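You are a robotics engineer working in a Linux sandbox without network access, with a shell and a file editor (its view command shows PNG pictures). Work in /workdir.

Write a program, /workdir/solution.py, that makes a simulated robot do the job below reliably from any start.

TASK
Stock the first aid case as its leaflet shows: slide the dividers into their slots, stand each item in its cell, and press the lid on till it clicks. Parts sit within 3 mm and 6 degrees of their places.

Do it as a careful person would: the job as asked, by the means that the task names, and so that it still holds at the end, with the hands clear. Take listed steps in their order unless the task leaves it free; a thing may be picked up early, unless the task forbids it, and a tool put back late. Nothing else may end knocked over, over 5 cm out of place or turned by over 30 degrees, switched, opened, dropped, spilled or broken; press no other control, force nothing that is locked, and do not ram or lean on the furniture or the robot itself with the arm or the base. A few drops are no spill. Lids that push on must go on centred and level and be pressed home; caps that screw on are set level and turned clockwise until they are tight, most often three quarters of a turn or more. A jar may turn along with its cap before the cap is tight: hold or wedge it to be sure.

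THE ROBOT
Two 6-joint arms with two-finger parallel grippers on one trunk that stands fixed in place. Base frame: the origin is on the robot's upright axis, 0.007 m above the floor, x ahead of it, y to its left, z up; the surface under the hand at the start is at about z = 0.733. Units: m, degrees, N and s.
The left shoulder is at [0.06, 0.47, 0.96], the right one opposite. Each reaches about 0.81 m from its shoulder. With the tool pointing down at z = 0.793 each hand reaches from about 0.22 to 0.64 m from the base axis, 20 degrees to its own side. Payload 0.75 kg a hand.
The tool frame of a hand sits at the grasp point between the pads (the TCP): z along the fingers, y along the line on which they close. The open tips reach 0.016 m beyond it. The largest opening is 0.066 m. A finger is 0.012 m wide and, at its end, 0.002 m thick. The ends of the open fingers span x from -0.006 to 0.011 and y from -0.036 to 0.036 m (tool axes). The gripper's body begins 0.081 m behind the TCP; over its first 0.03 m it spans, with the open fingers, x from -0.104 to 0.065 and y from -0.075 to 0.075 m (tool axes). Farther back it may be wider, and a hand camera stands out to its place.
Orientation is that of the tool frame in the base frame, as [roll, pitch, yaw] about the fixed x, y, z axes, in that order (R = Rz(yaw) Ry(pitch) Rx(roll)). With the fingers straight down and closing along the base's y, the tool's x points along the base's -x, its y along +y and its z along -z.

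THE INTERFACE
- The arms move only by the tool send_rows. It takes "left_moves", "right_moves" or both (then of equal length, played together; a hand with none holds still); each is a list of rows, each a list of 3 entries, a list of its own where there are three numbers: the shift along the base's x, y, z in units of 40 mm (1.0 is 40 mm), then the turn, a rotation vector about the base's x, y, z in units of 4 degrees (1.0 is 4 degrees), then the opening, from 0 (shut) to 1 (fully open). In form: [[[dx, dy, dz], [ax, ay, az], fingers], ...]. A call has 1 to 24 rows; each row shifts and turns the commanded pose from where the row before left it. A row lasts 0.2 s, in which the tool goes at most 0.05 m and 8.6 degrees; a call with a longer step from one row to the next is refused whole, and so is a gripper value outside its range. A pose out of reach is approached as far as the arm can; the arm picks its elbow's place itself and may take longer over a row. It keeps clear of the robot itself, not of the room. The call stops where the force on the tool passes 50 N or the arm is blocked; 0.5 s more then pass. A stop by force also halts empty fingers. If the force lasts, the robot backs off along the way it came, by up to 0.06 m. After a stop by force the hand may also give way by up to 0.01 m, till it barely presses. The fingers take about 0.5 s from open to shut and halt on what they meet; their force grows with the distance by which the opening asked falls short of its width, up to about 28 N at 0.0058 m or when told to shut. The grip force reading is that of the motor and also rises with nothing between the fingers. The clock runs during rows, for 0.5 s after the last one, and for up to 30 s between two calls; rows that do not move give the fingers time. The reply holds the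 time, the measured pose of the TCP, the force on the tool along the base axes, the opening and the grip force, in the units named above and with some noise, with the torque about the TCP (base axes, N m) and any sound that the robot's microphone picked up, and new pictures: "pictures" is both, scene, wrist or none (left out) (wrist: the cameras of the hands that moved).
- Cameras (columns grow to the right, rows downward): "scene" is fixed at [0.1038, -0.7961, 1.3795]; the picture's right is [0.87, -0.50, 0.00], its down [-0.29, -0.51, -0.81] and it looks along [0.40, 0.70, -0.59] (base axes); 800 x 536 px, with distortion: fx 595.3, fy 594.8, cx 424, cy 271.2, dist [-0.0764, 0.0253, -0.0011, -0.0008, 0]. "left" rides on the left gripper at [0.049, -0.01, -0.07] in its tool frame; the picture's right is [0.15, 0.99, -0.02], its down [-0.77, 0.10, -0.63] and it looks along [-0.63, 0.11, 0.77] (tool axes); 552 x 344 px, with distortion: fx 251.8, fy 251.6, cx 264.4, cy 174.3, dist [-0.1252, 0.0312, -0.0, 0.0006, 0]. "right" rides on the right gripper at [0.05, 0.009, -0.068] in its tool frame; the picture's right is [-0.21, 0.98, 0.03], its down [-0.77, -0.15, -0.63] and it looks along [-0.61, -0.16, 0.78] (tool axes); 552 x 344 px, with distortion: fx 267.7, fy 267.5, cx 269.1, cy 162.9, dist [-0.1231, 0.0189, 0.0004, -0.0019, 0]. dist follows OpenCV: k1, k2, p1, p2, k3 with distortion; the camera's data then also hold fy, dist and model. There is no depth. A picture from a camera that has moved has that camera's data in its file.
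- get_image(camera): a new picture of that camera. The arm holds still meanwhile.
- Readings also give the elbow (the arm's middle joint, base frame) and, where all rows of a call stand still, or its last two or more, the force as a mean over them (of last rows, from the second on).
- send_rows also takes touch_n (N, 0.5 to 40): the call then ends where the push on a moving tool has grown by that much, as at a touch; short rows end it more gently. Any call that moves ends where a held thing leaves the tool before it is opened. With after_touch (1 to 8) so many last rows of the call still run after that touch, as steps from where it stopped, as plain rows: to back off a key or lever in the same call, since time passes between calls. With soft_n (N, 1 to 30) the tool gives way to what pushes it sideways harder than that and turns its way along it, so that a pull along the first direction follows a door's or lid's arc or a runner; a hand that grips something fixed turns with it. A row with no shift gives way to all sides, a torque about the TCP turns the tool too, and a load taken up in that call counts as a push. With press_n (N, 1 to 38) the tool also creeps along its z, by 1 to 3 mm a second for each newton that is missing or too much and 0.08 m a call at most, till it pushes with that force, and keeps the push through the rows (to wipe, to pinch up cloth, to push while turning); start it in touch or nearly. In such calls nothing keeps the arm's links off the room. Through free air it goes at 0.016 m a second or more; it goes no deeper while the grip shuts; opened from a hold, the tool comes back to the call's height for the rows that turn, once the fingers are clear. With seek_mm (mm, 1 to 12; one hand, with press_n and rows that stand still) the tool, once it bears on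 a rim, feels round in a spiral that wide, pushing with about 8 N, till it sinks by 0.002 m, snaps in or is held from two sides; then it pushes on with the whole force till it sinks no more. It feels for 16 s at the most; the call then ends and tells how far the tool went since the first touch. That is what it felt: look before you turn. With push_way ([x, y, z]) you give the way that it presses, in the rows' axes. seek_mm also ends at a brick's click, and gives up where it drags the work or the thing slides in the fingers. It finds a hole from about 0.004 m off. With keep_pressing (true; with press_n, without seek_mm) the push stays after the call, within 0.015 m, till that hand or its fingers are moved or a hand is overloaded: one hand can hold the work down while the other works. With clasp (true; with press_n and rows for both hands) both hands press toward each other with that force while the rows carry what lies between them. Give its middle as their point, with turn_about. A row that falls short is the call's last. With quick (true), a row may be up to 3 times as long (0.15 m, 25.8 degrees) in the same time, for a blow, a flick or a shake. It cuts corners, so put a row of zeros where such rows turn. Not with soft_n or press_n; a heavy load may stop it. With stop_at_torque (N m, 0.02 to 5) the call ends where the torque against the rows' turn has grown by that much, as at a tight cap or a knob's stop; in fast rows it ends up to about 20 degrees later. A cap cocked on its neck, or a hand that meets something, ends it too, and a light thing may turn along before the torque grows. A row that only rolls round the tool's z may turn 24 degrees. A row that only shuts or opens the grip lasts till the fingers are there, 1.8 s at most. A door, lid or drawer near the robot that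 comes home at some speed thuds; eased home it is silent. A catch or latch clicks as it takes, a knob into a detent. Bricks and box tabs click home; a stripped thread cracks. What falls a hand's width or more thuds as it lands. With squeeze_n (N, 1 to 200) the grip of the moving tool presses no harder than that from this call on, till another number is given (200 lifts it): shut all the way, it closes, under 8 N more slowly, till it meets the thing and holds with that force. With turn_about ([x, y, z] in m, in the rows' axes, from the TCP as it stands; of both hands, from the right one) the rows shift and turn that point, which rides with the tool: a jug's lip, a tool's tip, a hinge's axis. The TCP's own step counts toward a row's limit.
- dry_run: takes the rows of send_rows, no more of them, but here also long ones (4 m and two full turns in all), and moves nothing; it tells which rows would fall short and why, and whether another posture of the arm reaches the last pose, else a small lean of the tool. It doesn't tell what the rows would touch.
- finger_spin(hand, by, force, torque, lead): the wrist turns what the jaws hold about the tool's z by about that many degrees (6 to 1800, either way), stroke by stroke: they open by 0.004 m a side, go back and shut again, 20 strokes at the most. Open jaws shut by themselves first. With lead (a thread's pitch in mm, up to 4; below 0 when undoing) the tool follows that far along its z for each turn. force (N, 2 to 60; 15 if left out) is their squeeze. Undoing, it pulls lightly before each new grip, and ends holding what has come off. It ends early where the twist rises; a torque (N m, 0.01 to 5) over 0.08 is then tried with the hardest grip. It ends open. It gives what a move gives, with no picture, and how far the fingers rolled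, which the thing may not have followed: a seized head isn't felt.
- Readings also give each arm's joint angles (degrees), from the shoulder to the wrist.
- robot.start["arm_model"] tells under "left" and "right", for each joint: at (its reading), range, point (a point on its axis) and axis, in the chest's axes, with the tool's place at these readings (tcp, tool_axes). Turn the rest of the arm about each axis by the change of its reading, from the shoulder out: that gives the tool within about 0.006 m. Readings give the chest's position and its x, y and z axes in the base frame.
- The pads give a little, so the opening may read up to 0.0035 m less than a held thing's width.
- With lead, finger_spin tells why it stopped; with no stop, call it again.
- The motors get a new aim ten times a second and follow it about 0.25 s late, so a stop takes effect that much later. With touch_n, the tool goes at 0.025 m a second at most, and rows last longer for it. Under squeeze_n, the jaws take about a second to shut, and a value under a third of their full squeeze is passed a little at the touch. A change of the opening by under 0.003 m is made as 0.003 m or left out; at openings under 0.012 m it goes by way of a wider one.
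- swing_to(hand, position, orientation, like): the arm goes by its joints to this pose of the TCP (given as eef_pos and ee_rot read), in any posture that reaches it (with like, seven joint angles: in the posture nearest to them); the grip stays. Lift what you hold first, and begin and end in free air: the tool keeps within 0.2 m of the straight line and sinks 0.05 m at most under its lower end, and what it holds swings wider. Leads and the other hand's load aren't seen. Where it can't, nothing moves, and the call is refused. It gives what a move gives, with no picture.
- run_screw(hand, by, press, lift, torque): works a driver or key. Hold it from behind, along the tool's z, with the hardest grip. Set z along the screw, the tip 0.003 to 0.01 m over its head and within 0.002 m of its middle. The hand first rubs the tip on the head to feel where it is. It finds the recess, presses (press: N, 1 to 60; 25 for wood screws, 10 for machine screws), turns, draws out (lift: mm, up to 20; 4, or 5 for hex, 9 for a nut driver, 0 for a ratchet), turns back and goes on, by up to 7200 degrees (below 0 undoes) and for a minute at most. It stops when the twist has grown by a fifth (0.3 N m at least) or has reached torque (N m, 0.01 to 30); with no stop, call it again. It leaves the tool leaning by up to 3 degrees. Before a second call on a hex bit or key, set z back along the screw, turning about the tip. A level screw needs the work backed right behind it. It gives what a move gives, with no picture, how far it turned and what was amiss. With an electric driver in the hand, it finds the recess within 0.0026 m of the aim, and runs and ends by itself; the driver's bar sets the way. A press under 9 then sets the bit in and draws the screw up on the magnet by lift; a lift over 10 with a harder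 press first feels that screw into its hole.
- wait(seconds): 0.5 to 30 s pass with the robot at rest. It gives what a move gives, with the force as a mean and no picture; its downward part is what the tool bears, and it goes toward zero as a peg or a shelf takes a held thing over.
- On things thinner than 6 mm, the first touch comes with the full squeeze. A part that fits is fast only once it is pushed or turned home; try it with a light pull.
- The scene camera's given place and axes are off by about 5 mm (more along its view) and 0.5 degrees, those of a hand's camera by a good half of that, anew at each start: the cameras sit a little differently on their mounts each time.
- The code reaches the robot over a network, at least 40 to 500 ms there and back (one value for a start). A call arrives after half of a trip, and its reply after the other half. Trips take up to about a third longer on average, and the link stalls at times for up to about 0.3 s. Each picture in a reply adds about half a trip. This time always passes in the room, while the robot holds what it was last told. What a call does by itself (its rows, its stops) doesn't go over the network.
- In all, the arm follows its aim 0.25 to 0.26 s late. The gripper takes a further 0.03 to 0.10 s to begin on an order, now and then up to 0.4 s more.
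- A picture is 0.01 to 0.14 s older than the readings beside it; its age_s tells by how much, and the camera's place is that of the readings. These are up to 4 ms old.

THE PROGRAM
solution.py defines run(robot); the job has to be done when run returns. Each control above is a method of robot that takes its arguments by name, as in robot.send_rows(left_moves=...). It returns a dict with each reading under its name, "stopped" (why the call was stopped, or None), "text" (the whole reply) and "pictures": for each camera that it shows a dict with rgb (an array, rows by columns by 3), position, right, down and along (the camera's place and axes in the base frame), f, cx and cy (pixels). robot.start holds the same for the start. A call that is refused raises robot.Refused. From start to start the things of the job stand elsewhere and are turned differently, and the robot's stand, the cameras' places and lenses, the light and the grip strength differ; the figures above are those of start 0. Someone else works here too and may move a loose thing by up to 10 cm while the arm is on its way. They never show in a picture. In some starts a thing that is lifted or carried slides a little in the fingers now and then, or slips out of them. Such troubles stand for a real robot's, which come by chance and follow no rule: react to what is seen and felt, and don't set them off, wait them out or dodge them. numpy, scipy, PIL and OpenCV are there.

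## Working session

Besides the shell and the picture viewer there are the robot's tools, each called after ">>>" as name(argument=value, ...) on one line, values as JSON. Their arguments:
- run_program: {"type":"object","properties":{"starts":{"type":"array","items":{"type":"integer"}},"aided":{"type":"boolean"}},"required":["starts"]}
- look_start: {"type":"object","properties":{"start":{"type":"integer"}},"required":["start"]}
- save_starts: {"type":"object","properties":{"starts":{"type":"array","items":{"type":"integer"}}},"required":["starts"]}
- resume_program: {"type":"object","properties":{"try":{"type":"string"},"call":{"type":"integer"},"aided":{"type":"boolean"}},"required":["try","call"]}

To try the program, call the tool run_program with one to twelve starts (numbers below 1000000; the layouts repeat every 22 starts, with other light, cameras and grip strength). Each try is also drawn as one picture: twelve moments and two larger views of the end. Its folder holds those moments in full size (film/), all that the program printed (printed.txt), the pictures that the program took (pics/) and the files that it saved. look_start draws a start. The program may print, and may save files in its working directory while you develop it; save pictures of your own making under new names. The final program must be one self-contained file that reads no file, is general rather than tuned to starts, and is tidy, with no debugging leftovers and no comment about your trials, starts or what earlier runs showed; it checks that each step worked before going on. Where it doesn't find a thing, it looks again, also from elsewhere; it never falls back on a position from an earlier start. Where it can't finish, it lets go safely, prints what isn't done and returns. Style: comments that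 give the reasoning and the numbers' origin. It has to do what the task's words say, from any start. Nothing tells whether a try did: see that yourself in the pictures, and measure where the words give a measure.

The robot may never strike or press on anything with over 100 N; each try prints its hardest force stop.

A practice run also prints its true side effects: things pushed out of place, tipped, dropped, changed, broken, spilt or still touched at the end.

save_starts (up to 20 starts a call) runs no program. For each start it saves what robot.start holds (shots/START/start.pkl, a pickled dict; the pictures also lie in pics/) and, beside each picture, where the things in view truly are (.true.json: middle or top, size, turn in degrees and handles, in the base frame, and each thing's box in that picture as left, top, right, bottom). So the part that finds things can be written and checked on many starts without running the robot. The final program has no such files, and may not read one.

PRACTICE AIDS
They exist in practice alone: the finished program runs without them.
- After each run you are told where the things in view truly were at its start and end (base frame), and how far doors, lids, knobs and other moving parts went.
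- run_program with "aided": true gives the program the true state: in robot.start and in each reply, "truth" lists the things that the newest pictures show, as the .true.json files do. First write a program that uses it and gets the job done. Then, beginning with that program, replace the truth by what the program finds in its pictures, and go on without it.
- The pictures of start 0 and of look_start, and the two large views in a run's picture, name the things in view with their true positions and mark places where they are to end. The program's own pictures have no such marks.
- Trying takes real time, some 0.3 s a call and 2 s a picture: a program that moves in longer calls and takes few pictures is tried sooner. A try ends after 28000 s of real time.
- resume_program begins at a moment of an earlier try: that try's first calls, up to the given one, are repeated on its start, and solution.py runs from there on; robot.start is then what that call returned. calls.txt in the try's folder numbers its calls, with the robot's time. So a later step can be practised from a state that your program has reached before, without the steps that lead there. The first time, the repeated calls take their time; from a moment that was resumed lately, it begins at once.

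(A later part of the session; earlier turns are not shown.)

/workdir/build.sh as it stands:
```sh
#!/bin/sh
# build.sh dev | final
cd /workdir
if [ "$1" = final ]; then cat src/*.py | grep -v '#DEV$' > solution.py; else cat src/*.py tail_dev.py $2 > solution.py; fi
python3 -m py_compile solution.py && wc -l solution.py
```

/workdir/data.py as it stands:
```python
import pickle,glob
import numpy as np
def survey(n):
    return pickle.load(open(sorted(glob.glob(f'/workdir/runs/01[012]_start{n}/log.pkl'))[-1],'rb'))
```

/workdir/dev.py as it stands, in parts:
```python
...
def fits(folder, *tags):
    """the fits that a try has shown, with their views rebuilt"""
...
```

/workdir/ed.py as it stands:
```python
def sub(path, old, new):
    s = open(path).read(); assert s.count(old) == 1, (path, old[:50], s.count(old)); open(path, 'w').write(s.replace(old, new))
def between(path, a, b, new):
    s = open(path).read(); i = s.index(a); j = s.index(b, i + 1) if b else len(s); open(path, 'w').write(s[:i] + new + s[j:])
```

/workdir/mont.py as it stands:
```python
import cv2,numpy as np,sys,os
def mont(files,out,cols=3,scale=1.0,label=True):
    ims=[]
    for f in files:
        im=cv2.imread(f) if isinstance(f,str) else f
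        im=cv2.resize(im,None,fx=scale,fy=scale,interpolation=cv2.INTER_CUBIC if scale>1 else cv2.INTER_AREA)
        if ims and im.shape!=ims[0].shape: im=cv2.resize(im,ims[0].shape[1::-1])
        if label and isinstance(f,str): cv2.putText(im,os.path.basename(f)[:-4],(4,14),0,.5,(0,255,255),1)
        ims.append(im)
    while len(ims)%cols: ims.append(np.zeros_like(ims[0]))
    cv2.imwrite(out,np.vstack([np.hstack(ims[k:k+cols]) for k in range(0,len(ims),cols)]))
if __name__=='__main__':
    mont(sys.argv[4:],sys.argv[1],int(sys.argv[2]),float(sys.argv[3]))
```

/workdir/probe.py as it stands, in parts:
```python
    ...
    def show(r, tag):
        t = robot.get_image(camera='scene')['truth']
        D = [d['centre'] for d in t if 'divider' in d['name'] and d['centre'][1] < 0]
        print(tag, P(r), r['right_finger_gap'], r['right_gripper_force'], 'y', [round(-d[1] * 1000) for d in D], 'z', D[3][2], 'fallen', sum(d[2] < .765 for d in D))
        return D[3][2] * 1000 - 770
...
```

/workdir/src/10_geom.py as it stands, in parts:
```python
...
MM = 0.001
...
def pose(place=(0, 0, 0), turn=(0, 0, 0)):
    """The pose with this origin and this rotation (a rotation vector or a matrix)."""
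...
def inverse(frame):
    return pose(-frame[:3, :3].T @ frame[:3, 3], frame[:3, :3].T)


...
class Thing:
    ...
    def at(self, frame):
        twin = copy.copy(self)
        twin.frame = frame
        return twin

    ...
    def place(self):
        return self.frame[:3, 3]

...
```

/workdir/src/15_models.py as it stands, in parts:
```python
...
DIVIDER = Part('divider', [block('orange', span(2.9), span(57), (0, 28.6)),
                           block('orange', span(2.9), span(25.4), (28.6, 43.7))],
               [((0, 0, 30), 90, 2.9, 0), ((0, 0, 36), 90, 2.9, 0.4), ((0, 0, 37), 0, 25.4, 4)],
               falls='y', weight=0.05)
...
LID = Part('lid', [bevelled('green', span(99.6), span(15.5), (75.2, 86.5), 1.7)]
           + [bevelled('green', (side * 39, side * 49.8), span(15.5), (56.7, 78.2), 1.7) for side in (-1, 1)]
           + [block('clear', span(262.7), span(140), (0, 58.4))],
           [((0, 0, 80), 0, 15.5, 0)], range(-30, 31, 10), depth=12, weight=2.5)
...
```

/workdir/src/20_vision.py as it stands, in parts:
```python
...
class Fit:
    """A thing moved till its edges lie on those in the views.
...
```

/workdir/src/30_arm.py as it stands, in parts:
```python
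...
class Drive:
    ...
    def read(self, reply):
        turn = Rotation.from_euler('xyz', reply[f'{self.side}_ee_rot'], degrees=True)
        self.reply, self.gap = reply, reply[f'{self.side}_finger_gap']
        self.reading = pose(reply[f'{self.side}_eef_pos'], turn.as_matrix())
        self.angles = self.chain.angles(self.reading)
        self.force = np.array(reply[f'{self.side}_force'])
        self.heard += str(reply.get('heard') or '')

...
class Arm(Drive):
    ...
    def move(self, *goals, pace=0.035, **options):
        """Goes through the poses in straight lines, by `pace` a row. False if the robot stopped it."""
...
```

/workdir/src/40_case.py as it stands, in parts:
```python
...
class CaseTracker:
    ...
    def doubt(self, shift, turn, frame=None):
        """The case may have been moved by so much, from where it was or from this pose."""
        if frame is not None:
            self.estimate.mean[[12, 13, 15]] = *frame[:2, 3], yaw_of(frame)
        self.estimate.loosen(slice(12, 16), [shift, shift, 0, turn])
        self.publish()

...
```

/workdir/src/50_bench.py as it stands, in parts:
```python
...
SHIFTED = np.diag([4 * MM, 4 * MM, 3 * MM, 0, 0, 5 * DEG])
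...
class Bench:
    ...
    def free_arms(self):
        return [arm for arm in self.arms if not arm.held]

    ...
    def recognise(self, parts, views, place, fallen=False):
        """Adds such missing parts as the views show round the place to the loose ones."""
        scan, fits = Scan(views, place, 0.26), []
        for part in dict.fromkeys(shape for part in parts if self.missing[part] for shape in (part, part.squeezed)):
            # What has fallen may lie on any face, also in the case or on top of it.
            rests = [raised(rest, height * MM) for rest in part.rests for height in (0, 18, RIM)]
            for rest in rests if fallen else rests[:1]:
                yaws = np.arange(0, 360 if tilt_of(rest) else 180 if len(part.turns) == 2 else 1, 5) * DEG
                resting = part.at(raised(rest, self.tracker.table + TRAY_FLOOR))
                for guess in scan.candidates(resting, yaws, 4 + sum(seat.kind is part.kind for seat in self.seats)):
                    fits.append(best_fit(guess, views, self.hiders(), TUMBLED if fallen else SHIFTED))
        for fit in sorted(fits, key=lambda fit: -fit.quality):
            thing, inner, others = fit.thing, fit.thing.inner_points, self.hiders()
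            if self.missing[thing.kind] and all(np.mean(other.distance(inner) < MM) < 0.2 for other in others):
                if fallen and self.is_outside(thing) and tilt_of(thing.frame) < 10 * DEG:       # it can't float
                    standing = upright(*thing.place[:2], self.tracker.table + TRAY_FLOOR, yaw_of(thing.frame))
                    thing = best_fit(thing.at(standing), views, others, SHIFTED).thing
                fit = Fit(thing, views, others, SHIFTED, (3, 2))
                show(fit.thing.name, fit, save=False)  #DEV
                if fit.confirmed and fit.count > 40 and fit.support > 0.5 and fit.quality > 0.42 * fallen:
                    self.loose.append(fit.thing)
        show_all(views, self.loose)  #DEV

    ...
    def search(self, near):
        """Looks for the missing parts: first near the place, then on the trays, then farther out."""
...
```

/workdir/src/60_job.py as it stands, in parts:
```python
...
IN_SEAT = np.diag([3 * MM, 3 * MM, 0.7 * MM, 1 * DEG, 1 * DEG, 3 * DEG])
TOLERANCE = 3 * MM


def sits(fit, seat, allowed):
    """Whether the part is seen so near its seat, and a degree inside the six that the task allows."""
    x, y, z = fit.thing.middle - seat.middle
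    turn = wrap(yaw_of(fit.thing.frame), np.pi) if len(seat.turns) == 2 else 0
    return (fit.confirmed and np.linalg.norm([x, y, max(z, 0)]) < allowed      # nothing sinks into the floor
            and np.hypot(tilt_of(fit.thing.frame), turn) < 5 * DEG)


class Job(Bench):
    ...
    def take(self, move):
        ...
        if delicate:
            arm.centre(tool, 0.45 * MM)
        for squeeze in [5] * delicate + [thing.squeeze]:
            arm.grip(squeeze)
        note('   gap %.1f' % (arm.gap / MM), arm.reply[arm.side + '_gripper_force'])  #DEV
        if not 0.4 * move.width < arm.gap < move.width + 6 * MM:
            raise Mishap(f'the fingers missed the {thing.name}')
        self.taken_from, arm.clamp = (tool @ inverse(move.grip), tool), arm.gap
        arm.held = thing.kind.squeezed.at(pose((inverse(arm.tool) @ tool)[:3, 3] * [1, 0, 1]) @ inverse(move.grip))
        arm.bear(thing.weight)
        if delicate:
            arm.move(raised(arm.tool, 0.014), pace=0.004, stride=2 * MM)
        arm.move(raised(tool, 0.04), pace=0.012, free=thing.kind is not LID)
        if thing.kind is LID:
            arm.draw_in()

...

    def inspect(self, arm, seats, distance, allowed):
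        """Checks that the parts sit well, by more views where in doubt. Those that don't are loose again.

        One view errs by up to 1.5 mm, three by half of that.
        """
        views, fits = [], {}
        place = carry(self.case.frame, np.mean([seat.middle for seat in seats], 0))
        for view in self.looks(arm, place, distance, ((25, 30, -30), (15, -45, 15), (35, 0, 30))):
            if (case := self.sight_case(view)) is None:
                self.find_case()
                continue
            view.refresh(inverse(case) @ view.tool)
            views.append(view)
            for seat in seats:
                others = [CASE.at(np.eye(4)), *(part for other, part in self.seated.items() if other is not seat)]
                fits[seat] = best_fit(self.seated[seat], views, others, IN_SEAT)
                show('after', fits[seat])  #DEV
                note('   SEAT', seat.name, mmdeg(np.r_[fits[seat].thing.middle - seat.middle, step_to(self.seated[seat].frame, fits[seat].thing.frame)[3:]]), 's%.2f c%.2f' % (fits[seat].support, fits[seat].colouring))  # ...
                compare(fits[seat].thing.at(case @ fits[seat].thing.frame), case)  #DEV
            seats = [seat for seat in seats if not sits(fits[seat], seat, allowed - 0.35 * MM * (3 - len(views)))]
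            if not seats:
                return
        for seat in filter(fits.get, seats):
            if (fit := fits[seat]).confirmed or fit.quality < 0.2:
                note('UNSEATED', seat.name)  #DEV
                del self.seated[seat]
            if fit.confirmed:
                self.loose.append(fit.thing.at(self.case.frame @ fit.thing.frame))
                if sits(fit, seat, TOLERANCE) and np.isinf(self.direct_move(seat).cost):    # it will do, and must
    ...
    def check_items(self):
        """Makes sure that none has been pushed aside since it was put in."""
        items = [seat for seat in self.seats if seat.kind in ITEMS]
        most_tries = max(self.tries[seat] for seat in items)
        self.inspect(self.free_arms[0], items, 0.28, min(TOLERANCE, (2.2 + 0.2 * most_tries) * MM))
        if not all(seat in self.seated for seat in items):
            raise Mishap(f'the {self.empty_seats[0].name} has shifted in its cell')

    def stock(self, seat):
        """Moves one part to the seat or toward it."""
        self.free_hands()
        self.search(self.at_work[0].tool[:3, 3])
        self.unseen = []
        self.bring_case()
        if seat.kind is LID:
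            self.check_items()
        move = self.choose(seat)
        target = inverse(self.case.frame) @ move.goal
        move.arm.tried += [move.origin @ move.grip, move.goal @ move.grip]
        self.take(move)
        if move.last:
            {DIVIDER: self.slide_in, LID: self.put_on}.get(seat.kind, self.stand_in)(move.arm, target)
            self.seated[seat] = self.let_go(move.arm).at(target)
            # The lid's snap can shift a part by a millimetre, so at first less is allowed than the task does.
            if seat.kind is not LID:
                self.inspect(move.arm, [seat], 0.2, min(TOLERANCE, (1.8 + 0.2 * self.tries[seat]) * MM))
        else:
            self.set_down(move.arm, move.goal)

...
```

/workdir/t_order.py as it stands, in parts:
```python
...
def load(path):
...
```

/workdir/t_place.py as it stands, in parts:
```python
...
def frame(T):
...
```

```bash
cd /workdir && python3 - <<'EOF' 2>&1 | tail -12
import pickle, numpy as np, glob, re
np.set_printoptions(precision=2, suppress=True)
P = pickle.load(open('/workdir/place.pkl','rb'))
for nm,lo,hi in (('ban',25,70),('gau',0,70),('exa',0,70)):
    Q=[p for p in P if p['name']==nm and lo<p.get('gap',0)<hi]
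    A=np.array([[ (t:=p['true']-p['miss']).real, t.imag] for p in Q]); print(nm,lo,len(Q),A.mean(0),A.std(0), np.abs(A).max(0))
n={}
for d in sorted(glob.glob('/workdir/runs/0[234]*')):
    try: L=open(d+'/log.txt').read()
    except: continue
    for blk in L.split('CHECKPOINT'):
        m=re.search(r'take (alcohol|bandage strip)',blk); g=re.search(r'gap (\d+)',blk)
        if m and g:
            k=(m.group(1),int(g.group(1))>25); n.setdefault(k,[0,0,[]]); n[k][0]+=1
            if blk.count('fit held')>3 or 'MISHAP' in blk: n[k][1]+=1; n[k][2].append(d.split('/')[-1].replace('start',''))
for k,v in n.items(): print(k,v)
EOF
```

```text
ban 25 31 [-0.42 -0.46] [0.98 0.49] [3.31 1.58]
gau 0 35 [-0.12 -0.14] [0.92 0.57] [2.25 1.39]
exa 0 30 [-0.34  0.15] [0.54 0.69] [1.57 1.58]
('alcohol', True) [57, 6, ['030_71', '030_71', '033_76', '045_90', '047_162', '047_162']]
('bandage strip', True) [46, 0, []]
('bandage strip', False) [1, 1, ['033_76']]
('alcohol', False) [1, 0, []]
```

```bash
cd /workdir && sed -n 52,100p src/15_models.py; sed -n 118,139p src/15_models.py; for d in runs/04[67]*; do echo -n "$d "; grep -A5 " take lid" $d/log.txt | grep "fit before" | awk '{printf "%s %s %s | ", $9,$10,$11}'; echo; done
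```

```text
        self.kind = self.squeezed = self
        self.squeeze, self.weight = squeeze, weight
        self.give = 0.0         # by how much it is narrower in the fingers
        self.turns = np.array([upright(0, 0, 0, 2 * np.pi * k / turns) for k in range(turns)])
        self.rests = [np.eye(4)]
        for axis in falls:
            turn = pose(turn=np.eye(3)['xy'.index(axis)] * 90 * DEG)
            corners = carry(turn, self.corners)
            self.rests.append(pose(-corners.min(0) - np.ptp(corners, axis=0) * [0.5, 0.5, 0]) @ turn)
        ways = np.array([(*place, *rest, lean, side) for place, *rest in holds
                         for lean in range(-140, 141, 5) for side in sideways])
        self.grips = np.array([hand_pose(way[:3] * MM, *way[[3, 6, 7]] * DEG) for way in ways])
        self.grips = self.grips @ pose(depth * MM * UP - TIP)
        self.widths, self.drawbacks = ways[:, 4] * MM, ways[:, 5]
        # Fingers that lean sideways need more room on their way down.
        self.openings = self.widths + PLAY + 3 * depth * MM * np.abs(ways[:, 7] * DEG)
        self.plain = (ways[:, 5] == 0) & np.isin(ways[:, 6], (0, 15, 25, 35, 40, 45, 50)) & (ways[:, 7] % 10 == 0)

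    @property
    def soft(self):
        return self.kind.give > 0


PITCH, UNITS = 25, 10           # each row of the case is ten units long, with slots between them
ROW = 35.1                      # from the spine's middle to a row's
FLOOR, RIM = 6, 36              # heights in the case
FAR, NEAR = 1, -1               # the rows; the near one lies along the wall with the label


def make_case():
    """x runs to the right and y away from the label; grey ribs with chamfers form the slots."""
    length, width = 249.6, 128.2    # inside
    solids = [block('white', span(length), span(width), (2.6, FLOOR))]
    holds = [((side * 128.3, y, 21), 90, 7, 1.5) for side in (-1, 1) for y in (-45, -25, 25)]       # end walls
    for k in range(UNITS):
        left, right = (k - UNITS / 2) * PITCH + np.array([1.85, PITCH - 1.85])
        profile = [(x, z) for x in (left, right) for z in (FLOOR, RIM - 3)]
        profile += [(left + 1.6, RIM), (right - 1.6, RIM)]
        for ys in (span(20), (width / 2 - 4.4, width / 2), (-width / 2, 4.4 - width / 2)):
            solids.append(Solid('rib', [(x, y, z) for y in ys for x, z in profile]))
        if k:
            solids.append(block('white', (left - 5.3, left + 1.6), span(12.2), (FLOOR, RIM)))
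        holds.append((((left + right) / 2, 0, 18), 0, 20, abs(k - 4.5) / 4))                    # spine
    for side in (-1, 1):
        for out, zs in ((np.array([0, 2.5]), (2.6, RIM)), (np.array([2.5, 7]), (26.6, 27.2))):  # wall, flange
            solids.append(block('white', span(length + 2 * out[1]), side * (width / 2 + out), zs))
            solids.append(block('white', side * (length / 2 + out), span(width + 2 * out[0]), zs))
    return Part('case', solids, holds)


def make_bandage():
    """The roll is so soft that even the lightest grip leaves it dented, with an oval top to go by."""
    roll = round_item('elastic bandage', 'beige', 41.6, (20.3, 34.8), [(41.6, 55)], squeeze=1.1)
    ends = drum('beige', (28, 42), (28, 54)).corners / MM
    top = np.r_[ends - (6.3, 0, 0), ends + (6.3, 0, 0)]
    foot = np.r_[top[top[:, 2] < 43], drum('beige', (41.6, 0), (41.6, 10)).corners / MM]
    roll.give, roll.squeezed = 19 * MM, copy.copy(roll)
    Thing.__init__(roll.squeezed, roll.name, [Solid('beige', top), Solid('hidden', foot)])
    roll.squeezed.turns = DIVIDER.turns
    return roll


def make_tray(xs, ys):
    return Thing('tray', [block('white', xs, ys, (6, 8))])


CASE = make_case()
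DIVIDER = Part('divider', [block('orange', span(2.9), span(57), (0, 28.6)),
                           block('orange', span(2.9), span(25.4), (28.6, 43.7))],
               [((0, 0, 30), 90, 2.9, 0), ((0, 0, 36), 90, 2.9, 0.4), ((0, 0, 37), 0, 25.4, 4)],
               falls='y', weight=0.05)
runs/046_start132 s0.71 c1.00 n192 | s0.69 c0.99 n172 | 
runs/046_start138 s0.76 c1.00 n193 | s0.74 c1.00 n164 | 
runs/046_start142 s0.78 c1.00 n182 | s0.73 c1.00 n124 | 
runs/046_start144 s0.74 c1.00 n184 | s0.68 c1.00 n121 | 
runs/046_start145 s0.70 c1.00 n193 | s0.75 c1.00 n128 | 
runs/046_start148 s0.81 c1.00 n180 | s0.66 c1.00 n117 | 
runs/046_start150 
runs/046_start153 s0.70 c1.00 n214 | s0.73 c1.00 n118 | 
runs/047_start150 s0.77 c1.00 n185 | s0.85 c1.00 n125 | 
runs/047_start160 s0.83 c0.99 n189 | s0.91 c1.00 n146 | 
runs/047_start161 s0.87 c1.00 n193 | s0.89 c1.00 n133 | 
runs/047_start162 s0.71 c1.00 n169 | s0.81 c1.00 n131 | 
runs/047_start163 s0.85 c1.00 n186 | s0.87 c0.99 n143 | 
runs/047_start164 s0.81 c0.99 n143 | s0.89 c0.98 n128 | 
runs/047_start165 s0.84 c0.99 n175 | s0.90 c1.00 n107 | 
runs/047_start166 s0.80 c1.00 n211 | s0.83 c1.00 n145 | 
```

```bash
cd /workdir && grep -n "sign\b" src/10_geom.py src/15_models.py | head; grep -n "def fits" -A22 dev.py | head -40
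```

```text
src/10_geom.py:164:    inward = np.sign(corners.mean(0) - corners) * bevel
src/10_geom.py:188:        self.sign = self        # the shape by which it is spotted from above
src/15_models.py:159:LID.sign = Thing('lid', LID.solids[:3])
src/15_models.py:169:LEAFLET.sign = Thing('leaflet', [block('white', span(421), (0, 24), (0, 6))])
53:def fits(folder, *tags):
54-    """the fits that a try has shown, with their views rebuilt"""
55-    import types
56-    for f in pickle.load(open(f'/workdir/runs/{folder}/fits.pkl', 'rb')):
57-        if tags and f['tag'] not in tags: continue
58-        vs = []
59-        for d in f['views']:
60-            v = View.__new__(View); v.raw = cv2.imdecode(d['png'], 1); v.arm = types.SimpleNamespace(side=d['side'], white=d['white'], mount=d['mount'])
61-            v.gap, v.focal, v.centre, v.distortion = d['gap'], d['focal'], d['centre'], d['distortion']; v.refresh(d['tool']); vs.append(v)
62-        yield types.SimpleNamespace(**{**f, 'views': vs, 'thing': BYNAME[f['name']].at(f['frame']), 'others': [BYNAME[n].at(F) for n, F in f['others']], 'folder': folder})
```

```bash
cd /workdir && python3 - <<'EOF' 2>&1 | tail -12
from dev import *
A=[]
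for folder in ('047_start150','047_start162','047_start163','046_start132'):
  for f in fits(folder,'lid'):
    if f.support<0.3: continue
    s=Fit(LID.sign.at(f.frame), f.views, f.others, SHIFTED, (3,2))
    true = folder!='047_start150' or np.linalg.norm(f.frame[:2,3]-[.602,-.197])<.006
    A.append((true,f.support,s.support,s.colouring,s.count))
A=np.array(A,float); np.set_printoptions(precision=2,suppress=True)
T=A[A[:,0]==1]; F=A[A[:,0]==0]; print(len(T),T.min(0),T.max(0)); print(len(F)); F=F[F[:,3]>.3]; print(F[np.argsort(-F[:,2])][:8])
EOF
```

```text
48 [ 1.    0.3   0.68  0.9  30.  ] [  1.     0.65   0.9    0.97 481.  ]
99
[[ 0.    0.34  0.62  0.86 82.  ]
 [ 0.    0.36  0.52  0.74 48.  ]
 [ 0.    0.35  0.47  0.67 59.  ]
 [ 0.    0.32  0.46  0.68 56.  ]
 [ 0.    0.35  0.44  0.78 52.  ]
 [ 0.    0.33  0.44  0.66 51.  ]
 [ 0.    0.34  0.44  0.66 51.  ]
 [ 0.    0.33  0.41  0.62 72.  ]]
```

```bash
cd /workdir && python3 - <<'EOF'
from ed import *
sub('src/50_bench.py', """                show(fit.thing.name, fit, save=False)  #DEV
                if fit.confirmed and fit.count > 40 and fit.support > 0.5 and fit.quality > 0.42 * fallen:
""", """                sign = Fit(thing.sign.at(fit.thing.frame), views, others, SHIFTED, (2,))    # the lid's body is faint
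                show(fit.thing.name, fit, save=False)  #DEV
                if sign.confirmed and sign.count > 40 and fit.support + sign.support > 1 and sign.quality > least:
""")
sub('src/50_bench.py', """        for fit in sorted(fits, key=lambda fit: -fit.quality):
            thing, inner""", """        least = 0.42 if fallen else 0       # among so many poses, some fit fairly by chance
        for fit in sorted(fits, key=lambda fit: -fit.quality):
            thing, inner""")
# inspection: two views at least, tighter at first
sub('src/60_job.py', """    def inspect(self, arm, seats, distance, allowed):
        \"\"\"Checks that the parts sit well, by more views where in doubt. Those that don't are loose again.

        One view errs by up to 1.5 mm, three by half of that.
        \"\"\"
        views, fits = [], {}
""", """    def inspect(self, arm, seats, distance, leeway=0.0):
        \"\"\"Checks in two or three views that the parts sit well. Those that don't are loose again.

        The views err by up to a millimetre, and the lid's snap can shift a part by as much. So at first
        much less is allowed than the task does; but the soft roll is harder to place once it is dented.
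        \"\"\"
        def passes(seat):
            allowed = min(TOLERANCE, leeway + (1.5 + 0.25 * self.tries[seat] + 0.3 * seat.soft) * MM)
            if seat.kind is DIVIDER:        # its slot holds it
                return sits(fits[seat], seat, 2 * MM)
            return len(views) > 1 and sits(fits[seat], seat, allowed - 0.3 * MM * (3 - len(views)))

        views, fits = [], {}
""")
sub('src/60_job.py', """            seats = [seat for seat in seats if not sits(fits[seat], seat, allowed - 0.35 * MM * (3 - len(views)))]
""", """            seats = list(itertools.filterfalse(passes, seats))
""")
sub('src/60_job.py', """        most_tries = max(self.tries[seat] for seat in items)
        self.inspect(self.free_arms[0], items, 0.28, min(TOLERANCE, (2.2 + 0.2 * most_tries) * MM))
""", """        self.inspect(self.free_arms[0], items, 0.28, leeway=0.3 * MM)
""")
sub('src/60_job.py', """            # The lid's snap can shift a part by a millimetre, so at first less is allowed than the task does.
            if seat.kind is not LID:
                self.inspect(move.arm, [seat], 0.2, min(TOLERANCE, (1.8 + 0.2 * self.tries[seat]) * MM))
""", """            if seat.kind is not LID:
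                self.inspect(move.arm, [seat], 0.2)
""")
sub('src/60_job.py', """        arm.held = thing.kind.squeezed.at(pose((inverse(arm.tool) @ tool)[:3, 3] * [1, 0, 1]) @ inverse(move.grip))
""", """        shift = (inverse(arm.tool) @ tool)[:3, 3] * [1, 0, 1] + BULGE * thing.soft      # the fingers centre it
        arm.held = thing.kind.squeezed.at(pose(shift) @ inverse(move.grip))
""")
sub('src/60_job.py', """TOLERANCE = 3 * MM
""", """BULGE = np.array([0.85 * MM, 0, 0])     # by which the soft roll squeezes out to the fingers' thicker side
TOLERANCE = 3 * MM
""")
EOF
./build.sh dev; grep -h "SEAT divider" runs/04[567]*/log.txt | python3 -c "
import sys,numpy as np
A=np.array([l[l.index('[')+1:l.index(']')].split() for l in sys.stdin],float); np.set_printoptions(precision=2,suppress=True); print(len(A),A.mean(0),A.std(0),np.abs(A).max(0))"; grep -c "UNSEATED divider" runs/04[567]*/log.txt | grep -v ":0"
```

```text
2209 solution.py
178 [-0.18  0.68 -0.01  0.19  0.28 -0.07] [0.32 0.49 0.09 0.35 0.54 0.68] [1.5 1.6 0.2 1.2 2.3 2.9]
```

```bash
cd /workdir && python3 - <<'EOF'
from ed import *
between('src/60_job.py', "        The views err by up to a millimetre", "        views, fits = [], {}", """        The views err by up to a millimetre, and the lid's snap can shift an item by as much. So at first much
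        less is allowed than the task does; but a slot holds its divider, and a dented roll is hard to better.
        \"\"\"
        def passes(seat):
            allowed = (1.5 + 0.25 * self.tries[seat] + 0.5 * (seat.kind is DIVIDER) + 0.3 * seat.soft) * MM + leeway
            return len(views) > 1 and sits(fits[seat], seat, min(allowed, TOLERANCE) - 0.3 * MM * (3 - len(views)))

""")
EOF
./build.sh dev; awk 'length>120 && !/#DEV$/ {print FILENAME": "FNR": "length}' src/*.py
```

```text
2207 solution.py
```

>>> run_program(starts=[167,168,169,170,171,172,173,174], aided=true)

```text
start 167: the program ran to its end; ended at 1313 s after 491 calls; force stops 0; side effects: none; picture: runs/048_start167/film.png
truly, at the start (base frame, m): first aid case middle [0.492, 0.231, 0.758], turned -68.0 degrees; case divider middle [0.379, -0.034, 0.765], turned 112.0 degrees; case divider middle [0.363, -0.072, 0.765], turned 103.0 degrees; case divider middle [0.372, -0.132, 0.765], turned 95.0 degrees; case divider middle [0.407, -0.194, 0.765], turned 79.0 degrees; case divider middle [0.425, -0.004, 0.765], turned 88.0 degrees; case divider middle [0.449, -0.093, 0.765], turned 101.0 degrees; case divider middle [0.464, -0.154, 0.765], turned 111.0 degrees; case divider middle [0.453, -0.229, 0.765], turned -90.0 degrees; eye wash bottle middle [0.279, 0.474, 0.777], turned -136.0 degrees; burn gel jar middle [0.262, 0.57, 0.771], turned -137.0 degrees; bandage strip box middle [0.403, 0.398, 0.776], turned 103.0 degrees; gauze pad box middle [0.437, 0.487, 0.772], turned 8.0 degrees; elastic bandage middle [0.371, 0.471, 0.771]; exam glove box middle [0.424, 0.604, 0.774], turned 94.0 degrees; iodine bottle middle [0.33, 0.578, 0.778], turned 101.0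 degrees
truly, at the end (base frame, m): first aid case middle [0.38, 0.105, 0.758], turned 10.0 degrees; case divider middle [0.374, 0.139, 0.767], turned 10.0 degrees; case divider middle [0.423, 0.149, 0.767], turned -170.0 degrees; case divider middle [0.472, 0.157, 0.767], turned -170.0 degrees; case divider middle [0.312, 0.058, 0.767], turned -170.0 degrees; case divider middle [0.325, 0.13, 0.767], turned -170.0 degrees; case divider middle [0.387, 0.07, 0.767], turned -170.0 degrees; case divider middle [0.362, 0.066, 0.767], turned -170.0 degrees; case divider middle [0.461, 0.084, 0.767], turned 10.0 degrees; eye wash bottle middle [0.288, 0.054, 0.779], turned -139.0 degrees; burn gel jar middle [0.338, 0.061, 0.773], turned -171.0 degrees; bandage strip box middle [0.374, 0.068, 0.778], turned -170.0 degrees; gauze pad box middle [0.423, 0.077, 0.774], turned 10.0 degrees; elastic bandage middle [0.485, 0.087, 0.772]; exam glove box middle [0.287, 0.125, 0.776], turned 10.0 degrees; iodine bottle middle [0.35, 0.136, 0.78], turned 143.0 degrees
Trying again, as the cotton ball jar has slipped from the fingers.
The case is stocked and its lid has clicked home.
calls 491 cpu 111

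start 168: the program ran to its end; ended at 1452 s after 565 calls; force stops 0; side effects: none; picture: runs/048_start168/film.png
truly, at the start (base frame, m): first aid case middle [0.557, 0.079, 0.761], turned -120.0 degrees; case divider middle [0.329, -0.103, 0.768], turned 67.0 degrees; case divider middle [0.306, -0.174, 0.768], turned 76.0 degrees; case divider middle [0.291, -0.227, 0.768], turned 81.0 degrees; case divider middle [0.269, -0.307, 0.768], turned 70.0 degrees; case divider middle [0.38, -0.142, 0.768], turned 63.0 degrees; case divider middle [0.37, -0.163, 0.768], turned 55.0 degrees; case divider middle [0.372, -0.228, 0.768], turned 80.0 degrees; case divider middle [0.346, -0.325, 0.768], turned 73.0 degrees; eye wash bottle middle [0.539, 0.432, 0.78], turned 51.0 degrees; burn gel jar middle [0.525, 0.358, 0.774], turned 124.0 degrees; bandage strip box middle [0.521, 0.304, 0.779], turned -92.0 degrees; gauze pad box middle [0.607, 0.371, 0.775], turned 169.0 degrees; elastic bandage middle [0.445, 0.315, 0.773]; exam glove box middle [0.626, 0.457, 0.777], turned -135.0 degrees; iodine bottle middle [0.458, 0.47, 0.781], turned -27.0 degrees
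truly, at the end (base frame, m): first aid case middle [0.413, 0.019, 0.761], turned -14.0 degrees; case divider middle [0.373, 0.065, 0.77], turned -14.0 degrees; case divider middle [0.421, 0.053, 0.77], turned 166.0 degrees; case divider middle [0.331, 0.003, 0.77], turned 166.0 degrees; case divider middle [0.38, -0.008, 0.77], turned -14.0 degrees; case divider middle [0.477, -0.034, 0.77], turned 166.0 degrees; case divider middle [0.404, -0.015, 0.77], turned -14.0 degrees; case divider middle [0.518, 0.028, 0.77], turned 166.0 degrees; case divider middle [0.47, 0.041, 0.77], turned 166.0 degrees; eye wash bottle middle [0.307, 0.009, 0.782], turned 81.0 degrees; burn gel jar middle [0.355, -0.003, 0.776], turned 126.0 degrees; bandage strip box middle [0.391, -0.014, 0.781], turned -14.0 degrees; gauze pad box middle [0.439, -0.025, 0.777], turned 166.0 degrees; elastic bandage middle [0.5, -0.042, 0.775]; exam glove box middle [0.335, 0.075, 0.779], turned 165.0 degrees; iodine bottle middle [0.398, 0.057, 0.783], turned -59.0 degrees
Trying again, as the exam glove box has shifted in its cell.
The case is stocked and its lid has clicked home.
calls 565 cpu 117

start 169: the program ran to its end; ended at 1159 s after 471 calls; force stops 0; side effects: none; picture: runs/048_start169/film.png
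truly, at the start (base frame, m): first aid case middle [0.506, 0.132, 0.765], turned -84.0 degrees; case divider middle [0.377, -0.146, 0.773], turned 110.0 degrees; case divider middle [0.386, -0.188, 0.773], turned -56.0 degrees; case divider middle [0.407, -0.26, 0.773], turned 111.0 degrees; case divider middle [0.441, -0.312, 0.773], turned 122.0 degrees; case divider middle [0.436, -0.142, 0.773], turned 111.0 degrees; case divider middle [0.465, -0.206, 0.773], turned 112.0 degrees; case divider middle [0.475, -0.23, 0.773], turned 105.0 degrees; case divider middle [0.501, -0.327, 0.773], turned 93.0 degrees; eye wash bottle middle [0.24, 0.392, 0.785], turned -23.0 degrees; burn gel jar middle [0.32, 0.498, 0.779], turned 2.0 degrees; bandage strip box middle [0.43, 0.314, 0.784], turned 98.0 degrees; gauze pad box middle [0.397, 0.522, 0.78], turned 78.0 degrees; elastic bandage middle [0.265, 0.291, 0.778]; exam glove box middle [0.417, 0.426, 0.782], turned -68.0 degrees; iodine bottle middle [0.327, 0.356, 0.786], turned 68.0 degrees
truly, at the end (base frame, m): first aid case middle [0.395, 0.043, 0.765], turned 13.0 degrees; case divider middle [0.338, 0.066, 0.775], turned -167.0 degrees; case divider middle [0.378, 0.004, 0.775], turned 13.0 degrees; case divider middle [0.475, 0.026, 0.775], turned -167.0 degrees; case divider middle [0.402, 0.009, 0.775], turned -167.0 degrees; case divider middle [0.386, 0.077, 0.775], turned -167.0 degrees; case divider middle [0.329, -0.008, 0.775], turned -167.0 degrees; case divider middle [0.484, 0.1, 0.775], turned -167.0 degrees; case divider middle [0.435, 0.089, 0.775], turned -167.0 degrees; eye wash bottle middle [0.305, -0.014, 0.787], turned 170.0 degrees; burn gel jar middle [0.355, -0.003, 0.781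], turned -16.0 degrees; bandage strip box middle [0.39, 0.006, 0.786], turned -167.0 degrees; gauze pad box middle [0.44, 0.016, 0.782], turned -167.0 degrees; elastic bandage middle [0.5, 0.032, 0.78]; exam glove box middle [0.301, 0.056, 0.784], turned 13.0 degrees; iodine bottle middle [0.362, 0.071, 0.788], turned 124.0 degrees
The case is stocked and its lid has clicked home.
calls 471 cpu 119

start 170: the program ran to its end; ended at 1152 s after 493 calls; force stops 0; side effects: none; picture: runs/048_start170/film.png
truly, at the start (base frame, m): first aid case middle [0.459, 0.116, 0.752], turned -80.0 degrees; case divider middle [0.368, -0.126, 0.759], turned 91.0 degrees; case divider middle [0.388, -0.234, 0.759], turned 109.0 degrees; case divider middle [0.399, -0.276, 0.759], turned 102.0 degrees; case divider middle [0.399, -0.323, 0.759], turned 108.0 degrees; case divider middle [0.437, -0.111, 0.759], turned 101.0 degrees; case divider middle [0.457, -0.22, 0.759], turned 91.0 degrees; case divider middle [0.459, -0.287, 0.759], turned 98.0 degrees; case divider middle [0.47, -0.34, 0.759], turned 101.0 degrees; eye wash bottle middle [0.361, 0.332, 0.771], turned 136.0 degrees; burn gel jar middle [0.256, 0.437, 0.765], turned -120.0 degrees; bandage strip box middle [0.445, 0.333, 0.77], turned -18.0 degrees; gauze pad box middle [0.406, 0.466, 0.766], turned 99.0 degrees; elastic bandage middle [0.345, 0.422, 0.764]; exam glove box middle [0.423, 0.393, 0.768], turned -168.0 degrees; iodine bottle middle [0.298, 0.363, 0.772], turned 55.0 degrees
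truly, at the end (base frame, m): first aid case middle [0.39, 0.039, 0.752], turned 12.0 degrees; case divider middle [0.383, 0.073, 0.761], turned -168.0 degrees; case divider middle [0.373, -0.001, 0.761], turned -168.0 degrees; case divider middle [0.397, 0.004, 0.761], turned -168.0 degrees; case divider middle [0.47, 0.019, 0.761], turned -168.0 degrees; case divider middle [0.334, 0.063, 0.761], turned -168.0 degrees; case divider middle [0.432, 0.083, 0.761], turned -168.0 degrees; case divider middle [0.481, 0.093, 0.761], turned -168.0 degrees; case divider middle [0.323, -0.01, 0.761], turned -169.0 degrees; eye wash bottle middle [0.299, -0.017, 0.773], turned 74.0 degrees; burn gel jar middle [0.347, -0.007, 0.767], turned -115.0 degrees; bandage strip box middle [0.384, 0.001, 0.772], turned 11.0 degrees; gauze pad box middle [0.434, 0.012, 0.768], turned 12.0 degrees; elastic bandage middle [0.495, 0.024, 0.766]; exam glove box middle [0.297, 0.056, 0.77], turned -169.0 degrees; iodine bottle middle [0.359, 0.068, 0.774], turned 83.0 degrees
Trying again, as the eye wash bottle is not where it was.
Trying again, as the burn gel jar has slipped from the fingers.
The case is stocked and its lid has clicked home.
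calls 493 cpu 116

start 171: the program ran to its end; ended at 1402 s after 517 calls; force stops 0; side effects: none; picture: runs/048_start171/film.png
truly, at the start (base frame, m): first aid case middle [0.539, -0.001, 0.753], turned -96.0 degrees; case divider middle [0.404, -0.168, 0.761], turned 74.0 degrees; case divider middle [0.349, -0.241, 0.761], turned 74.0 degrees; case divider middle [0.342, -0.272, 0.761], turned 56.0 degrees; case divider middle [0.304, -0.369, 0.761], turned 63.0 degrees; case divider middle [0.451, -0.202, 0.761], turned 66.0 degrees; case divider middle [0.413, -0.273, 0.761], turned 71.0 degrees; case divider middle [0.399, -0.319, 0.761], turned 66.0 degrees; case divider middle [0.37, -0.367, 0.761], turned 67.0 degrees; eye wash bottle middle [0.434, 0.297, 0.773], turned -100.0 degrees; burn gel jar middle [0.534, 0.242, 0.767], turned 105.0 degrees; bandage strip box middle [0.589, 0.212, 0.772], turned 94.0 degrees; gauze pad box middle [0.595, 0.278, 0.768], turned -28.0 degrees; elastic bandage middle [0.516, 0.318, 0.767]; exam glove box middle [0.598, 0.367, 0.77], turned -135.0 degrees; iodine bottle middle [0.442, 0.388, 0.774], turned 49.0 degrees
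truly, at the end (base frame, m): first aid case middle [0.427, 0.017, 0.753], turned -19.0 degrees; case divider middle [0.39, 0.067, 0.763], turned 161.0 degrees; case divider middle [0.416, -0.016, 0.763], turned 161.0 degrees; case divider middle [0.487, -0.04, 0.763], turned 161.0 degrees; case divider middle [0.533, 0.018, 0.763], turned -19.0 degrees; case divider middle [0.438, 0.05, 0.763], turned 161.0 degrees; case divider middle [0.486, 0.034, 0.763], turned 161.0 degrees; case divider middle [0.392, -0.008, 0.763], turned 161.0 degrees; case divider middle [0.344, 0.008, 0.763], turned 162.0 degrees; eye wash bottle middle [0.32, 0.015, 0.775], turned -120.0 degrees; burn gel jar middle [0.368, -0.001, 0.769], turned 75.0 degrees; bandage strip box middle [0.402, -0.011, 0.774], turned 161.0 degrees; gauze pad box middle [0.45, -0.028, 0.77], turned -19.0 degrees; elastic bandage middle [0.509, -0.05, 0.768]; exam glove box middle [0.355, 0.078, 0.772], turned 161.0 degrees; iodine bottle middle [0.415, 0.058, 0.776], turned 34.0 degrees
Trying again, as the alcohol wipe box has slipped from the fingers.
The case is stocked and its lid has clicked home.
calls 517 cpu 111

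start 172: the program ran to its end; ended at 1219 s after 464 calls; force stops 0; side effects: none; picture: runs/048_start172/film.png
truly, at the start (base frame, m): first aid case middle [0.498, 0.106, 0.767], turned -62.0 degrees; case divider middle [0.379, -0.151, 0.775], turned 102.0 degrees; case divider middle [0.403, -0.209, 0.775], turned 129.0 degrees; case divider middle [0.427, -0.291, 0.775], turned 111.0 degrees; case divider middle [0.444, -0.333, 0.775], turned 117.0 degrees; case divider middle [0.452, -0.155, 0.775], turned 119.0 degrees; case divider middle [0.459, -0.232, 0.775], turned 103.0 degrees; case divider middle [0.463, -0.258, 0.775], turned 98.0 degrees; case divider middle [0.524, -0.339, 0.775], turned 111.0 degrees; eye wash bottle middle [0.292, 0.314, 0.787], turned -23.0 degrees; burn gel jar middle [0.342, 0.498, 0.781], turned -1.0 degrees; bandage strip box middle [0.462, 0.318, 0.786], turned 46.0 degrees; gauze pad box middle [0.416, 0.51, 0.782], turned -106.0 degrees; elastic bandage middle [0.296, 0.469, 0.78]; exam glove box middle [0.441, 0.404, 0.784], turned 110.0 degrees; iodine bottle middle [0.347, 0.422, 0.788], turned -82.0 degrees
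truly, at the end (base frame, m): first aid case middle [0.344, 0.053, 0.767], turned -81.0 degrees; case divider middle [0.371, 0.108, 0.777], turned 99.0 degrees; case divider middle [0.395, -0.04, 0.777], turned 99.0 degrees; case divider middle [0.305, 0.072, 0.777], turned 99.0 degrees; case divider middle [0.298, 0.121, 0.777], turned -81.0 degrees; case divider middle [0.379, 0.058, 0.777], turned 99.0 degrees; case divider middle [0.322, -0.027, 0.777], turned 100.0 degrees; case divider middle [0.309, 0.047, 0.777], turned 99.0 degrees; case divider middle [0.387, 0.009, 0.777], turned 99.0 degrees; eye wash bottle middle [0.293, 0.146, 0.789], turned -42.0 degrees; burn gel jar middle [0.302, 0.096, 0.783], turned -54.0 degrees; bandage strip box middle [0.308, 0.06, 0.788], turned -81.0 degrees; gauze pad box middle [0.316, 0.01, 0.784], turned 100.0 degrees; elastic bandage middle [0.326, -0.052, 0.782]; exam glove box middle [0.366, 0.146, 0.786], turned 99.0 degrees; iodine bottle middle [0.376, 0.083, 0.79], turned -90.0 degrees
The case is stocked and its lid has clicked home.
calls 464 cpu 119

start 173: the program ran to its end; ended at 1258 s after 477 calls; force stops 0; side effects: none; picture: runs/048_start173/film.png
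truly, at the start (base frame, m): first aid case middle [0.494, 0.007, 0.752], turned -103.0 degrees; case divider middle [0.327, -0.185, 0.76], turned 82.0 degrees; case divider middle [0.304, -0.275, 0.76], turned 80.0 degrees; case divider middle [0.281, -0.335, 0.76], turned -93.0 degrees; case divider middle [0.28, -0.402, 0.76], turned 89.0 degrees; case divider middle [0.381, -0.224, 0.76], turned 92.0 degrees; case divider middle [0.379, -0.262, 0.76], turned 70.0 degrees; case divider middle [0.358, -0.319, 0.76], turned 103.0 degrees; case divider middle [0.368, -0.377, 0.76], turned 64.0 degrees; eye wash bottle middle [0.516, 0.419, 0.772], turned -37.0 degrees; burn gel jar middle [0.488, 0.332, 0.766], turned -74.0 degrees; bandage strip box middle [0.558, 0.193, 0.771], turned 82.0 degrees; gauze pad box middle [0.577, 0.266, 0.767], turned 62.0 degrees; elastic bandage middle [0.446, 0.415, 0.765]; exam glove box middle [0.599, 0.414, 0.769], turned -21.0 degrees; iodine bottle middle [0.508, 0.268, 0.773], turned -35.0 degrees
truly, at the end (base frame, m): first aid case middle [0.433, -0.018, 0.752], turned -44.0 degrees; case divider middle [0.421, 0.042, 0.762], turned 136.0 degrees; case divider middle [0.457, 0.007, 0.762], turned 136.0 degrees; case divider middle [0.408, -0.044, 0.762], turned -44.0 degrees; case divider middle [0.463, -0.095, 0.762], turned 137.0 degrees; case divider middle [0.355, 0.009, 0.762], turned 136.0 degrees; case divider middle [0.529, -0.062, 0.762], turned -43.0 degrees; case divider middle [0.391, -0.026, 0.762], turned 136.0 degrees; case divider middle [0.493, -0.027, 0.762], turned 137.0 degrees; eye wash bottle middle [0.336, 0.026, 0.774], turned -80.0 degrees; burn gel jar middle [0.373, -0.009, 0.768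], turned -99.0 degrees; bandage strip box middle [0.399, -0.034, 0.773], turned 136.0 degrees; gauze pad box middle [0.436, -0.07, 0.769], turned -43.0 degrees; elastic bandage middle [0.483, -0.113, 0.767]; exam glove box middle [0.393, 0.069, 0.771], turned -44.0 degrees; iodine bottle middle [0.44, 0.025, 0.775], turned -47.0 degrees
The case is stocked and its lid has clicked home.
calls 477 cpu 105

start 174: the program ran to its end; ended at 1397 s after 543 calls; force stops 0; side effects: none; picture: runs/048_start174/film.png
truly, at the start (base frame, m): first aid case middle [0.505, 0.036, 0.761], turned -103.0 degrees; case divider middle [0.34, -0.186, 0.769], turned 89.0 degrees; case divider middle [0.33, -0.206, 0.769], turned 91.0 degrees; case divider middle [0.313, -0.309, 0.769], turned 71.0 degrees; case divider middle [0.313, -0.327, 0.769], turned 74.0 degrees; case divider middle [0.408, -0.18, 0.769], turned 83.0 degrees; case divider middle [0.404, -0.247, 0.769], turned 83.0 degrees; case divider middle [0.409, -0.284, 0.769], turned 93.0 degrees; case divider middle [0.374, -0.381, 0.769], turned 66.0 degrees; eye wash bottle middle [0.451, 0.458, 0.781], turned -174.0 degrees; burn gel jar middle [0.367, 0.352, 0.775], turned -12.0 degrees; bandage strip box middle [0.509, 0.266, 0.78], turned 91.0 degrees; gauze pad box middle [0.51, 0.347, 0.776], turned 42.0 degrees; elastic bandage middle [0.421, 0.31, 0.774]; exam glove box middle [0.519, 0.446, 0.778], turned -93.0 degrees; iodine bottle middle [0.427, 0.371, 0.782], turned -175.0 degrees
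truly, at the end (base frame, m): first aid case middle [0.402, 0.051, 0.761], turned 46.0 degrees; case divider middle [0.411, 0.008, 0.771], turned -134.0 degrees; case divider middle [0.376, -0.027, 0.771], turned -134.0 degrees; case divider middle [0.48, 0.08, 0.771], turned -134.0 degrees; case divider middle [0.428, 0.026, 0.771], turned -134.0 degrees; case divider middle [0.342, 0.039, 0.771], turned -134.0 degrees; case divider middle [0.378, 0.075, 0.771], turned -134.0 degrees; case divider middle [0.447, 0.147, 0.771], turned -134.0 degrees; case divider middle [0.412, 0.111, 0.771], turned -134.0 degrees; eye wash bottle middle [0.358, -0.045, 0.783], turned 66.0 degrees; burn gel jar middle [0.393, -0.011, 0.777], turned -90.0 degrees; bandage strip box middle [0.42, 0.018, 0.782], turned -134.0 degrees; gauze pad box middle [0.453, 0.053, 0.778], turned 46.0 degrees; elastic bandage middle [0.497, 0.098, 0.776]; exam glove box middle [0.316, 0.011, 0.78], turned 46.0 degrees; iodine bottle middle [0.358, 0.058, 0.784], turned 79.0 degrees
Trying again, as the alcohol wipe box has shifted in its cell.
The case is stocked and its lid has clicked home.
calls 543 cpu 113
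```

```bash
cd /workdir; python3 t_lidshift.py 048 2>&1 | tail -12; python3 sm.py 048 2>&1 | grep -v " SEAT \|FINAL\|in hand" | cut -c1-130 | head -70
```

```text
048_start167 case 0.2 mean (0.1,0.0) most exa (0.1,0.9) end exa 1.4 fails 0
048_start168 case 2.6 mean (-0.7,-0.5) most ela (-0.3,-2.0) end ela 2.4 fails 0
048_start169 case 0.5 mean (-0.4,-0.2) most exa (-0.5,-0.3) end gau 1.8 fails 0
048_start170 case 0.8 mean (0.1,-0.2) most iod (0.4,-0.8) end bur 1.6 fails 0
048_start171 case 2.5 mean (-0.6,-0.5) most ela (-1.4,-2.4) end ela 2.2 fails 0
048_start172 case 0.7 mean (-0.4,0.1) most eye (-0.8,-0.4) end exa 1.7 fails 0
048_start173 case 0.5 mean (-0.0,0.4) most ela (0.0,0.6) end ela 2.5 fails 0
048_start174 case 0.0 mean (-0.2,0.0) most exa (-0.7,0.7) end iod 2.1 fails 0
== 048_start167
  315 STOPPED stopped in row 6 (left hand): the held thing left the tool; the commanded pose is now the measured one | cotton ba l
  315 SHORT [-14.9 13.5 124. 1.4 44.8 10.9] | cotton ba l c0.5 L0
  318 MISHAP the cotton ball jar has slipped from the fingers | cotton ba l c0.5 L0
  320 SEARCH ['cotton ball jar'] [324. 398.5 874. ] | cotton ba l c0.5 L0
== 048_start168
  351 UNSEATED cotton ball jar | cotton ba l c0.7 L10
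  452 UNSEATED burn gel jar | burn gel  l c0.9 L5
  518 UNSEATED exam glove box | gauze pad l c1.8 L20
  518 MISHAP the exam glove box has shifted in its cell | gauze pad l c1.8 L20
== 048_start169
  29 CASE NOT SEEN | 
  30 surprise 27.8 | 
== 048_start170
  361 fit before s0.06 c0.05 n179 | eye wash  l c0.6 L0
  361 MISHAP the eye wash bottle is not where it was | eye wash  l c0.6 L0
  361 SEARCH ['eye wash bottle'] [334.4 338.9 848.5] | eye wash  l c0.6 L0
  390 STOPPED stopped in row 5 (left hand): the held thing left the tool; the commanded pose is now the measured one | burn gel  l
  390 SHORT [-13.2 -4.7 124.9 2.7 67.5 19.2] | burn gel  l c0.9 L5
  393 MISHAP the burn gel jar has slipped from the fingers | burn gel  l c0.9 L5
  393 SEARCH ['burn gel jar'] [265. 428.4 915. ] | burn gel  l c0.9 L5
== 048_start171
  354 STOPPED stopped in row 6 (left hand): the held thing left the tool; the commanded pose is now the measured one | alcohol w l
  354 SHORT [-42.6 58.1 50.6 27.3 80.4 -127.2] | alcohol w l c2.8 L26
  357 MISHAP the alcohol wipe box has slipped from the fingers | alcohol w l c2.8 L26
  357 SEARCH ['alcohol wipe box'] [500.2 189.4 846. ] | alcohol w l c2.8 L26
  375 SHIFTED | alcohol w l c2.9 L25
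  443 UNSEATED bandage strip box | bandage s l c1.6 L10
== 048_start172
== 048_start173
  283 fit held s0.47 c0.92 n155 | iodine bo l c0.9 L10
  335 CASE NOT SEEN | alcohol w l c5.1 L40
  340 CASE NOT SEEN | alcohol w l c5.1 L40
  355 UNSEATED alcohol wipe box | alcohol w l c5.1 L40
  389 fit held s0.49 c0.95 n176 | eye wash  l c0.5 L0
== 048_start174
  432 UNSEATED bandage strip box | bandage s l c1.1 L5
  474 UNSEATED gauze pad box | gauze pad l c1.0 L0
  497 UNSEATED alcohol wipe box | gauze pad l c1.7 L0
  497 MISHAP the alcohol wipe box has shifted in its cell | gauze pad l c1.7 L0
```

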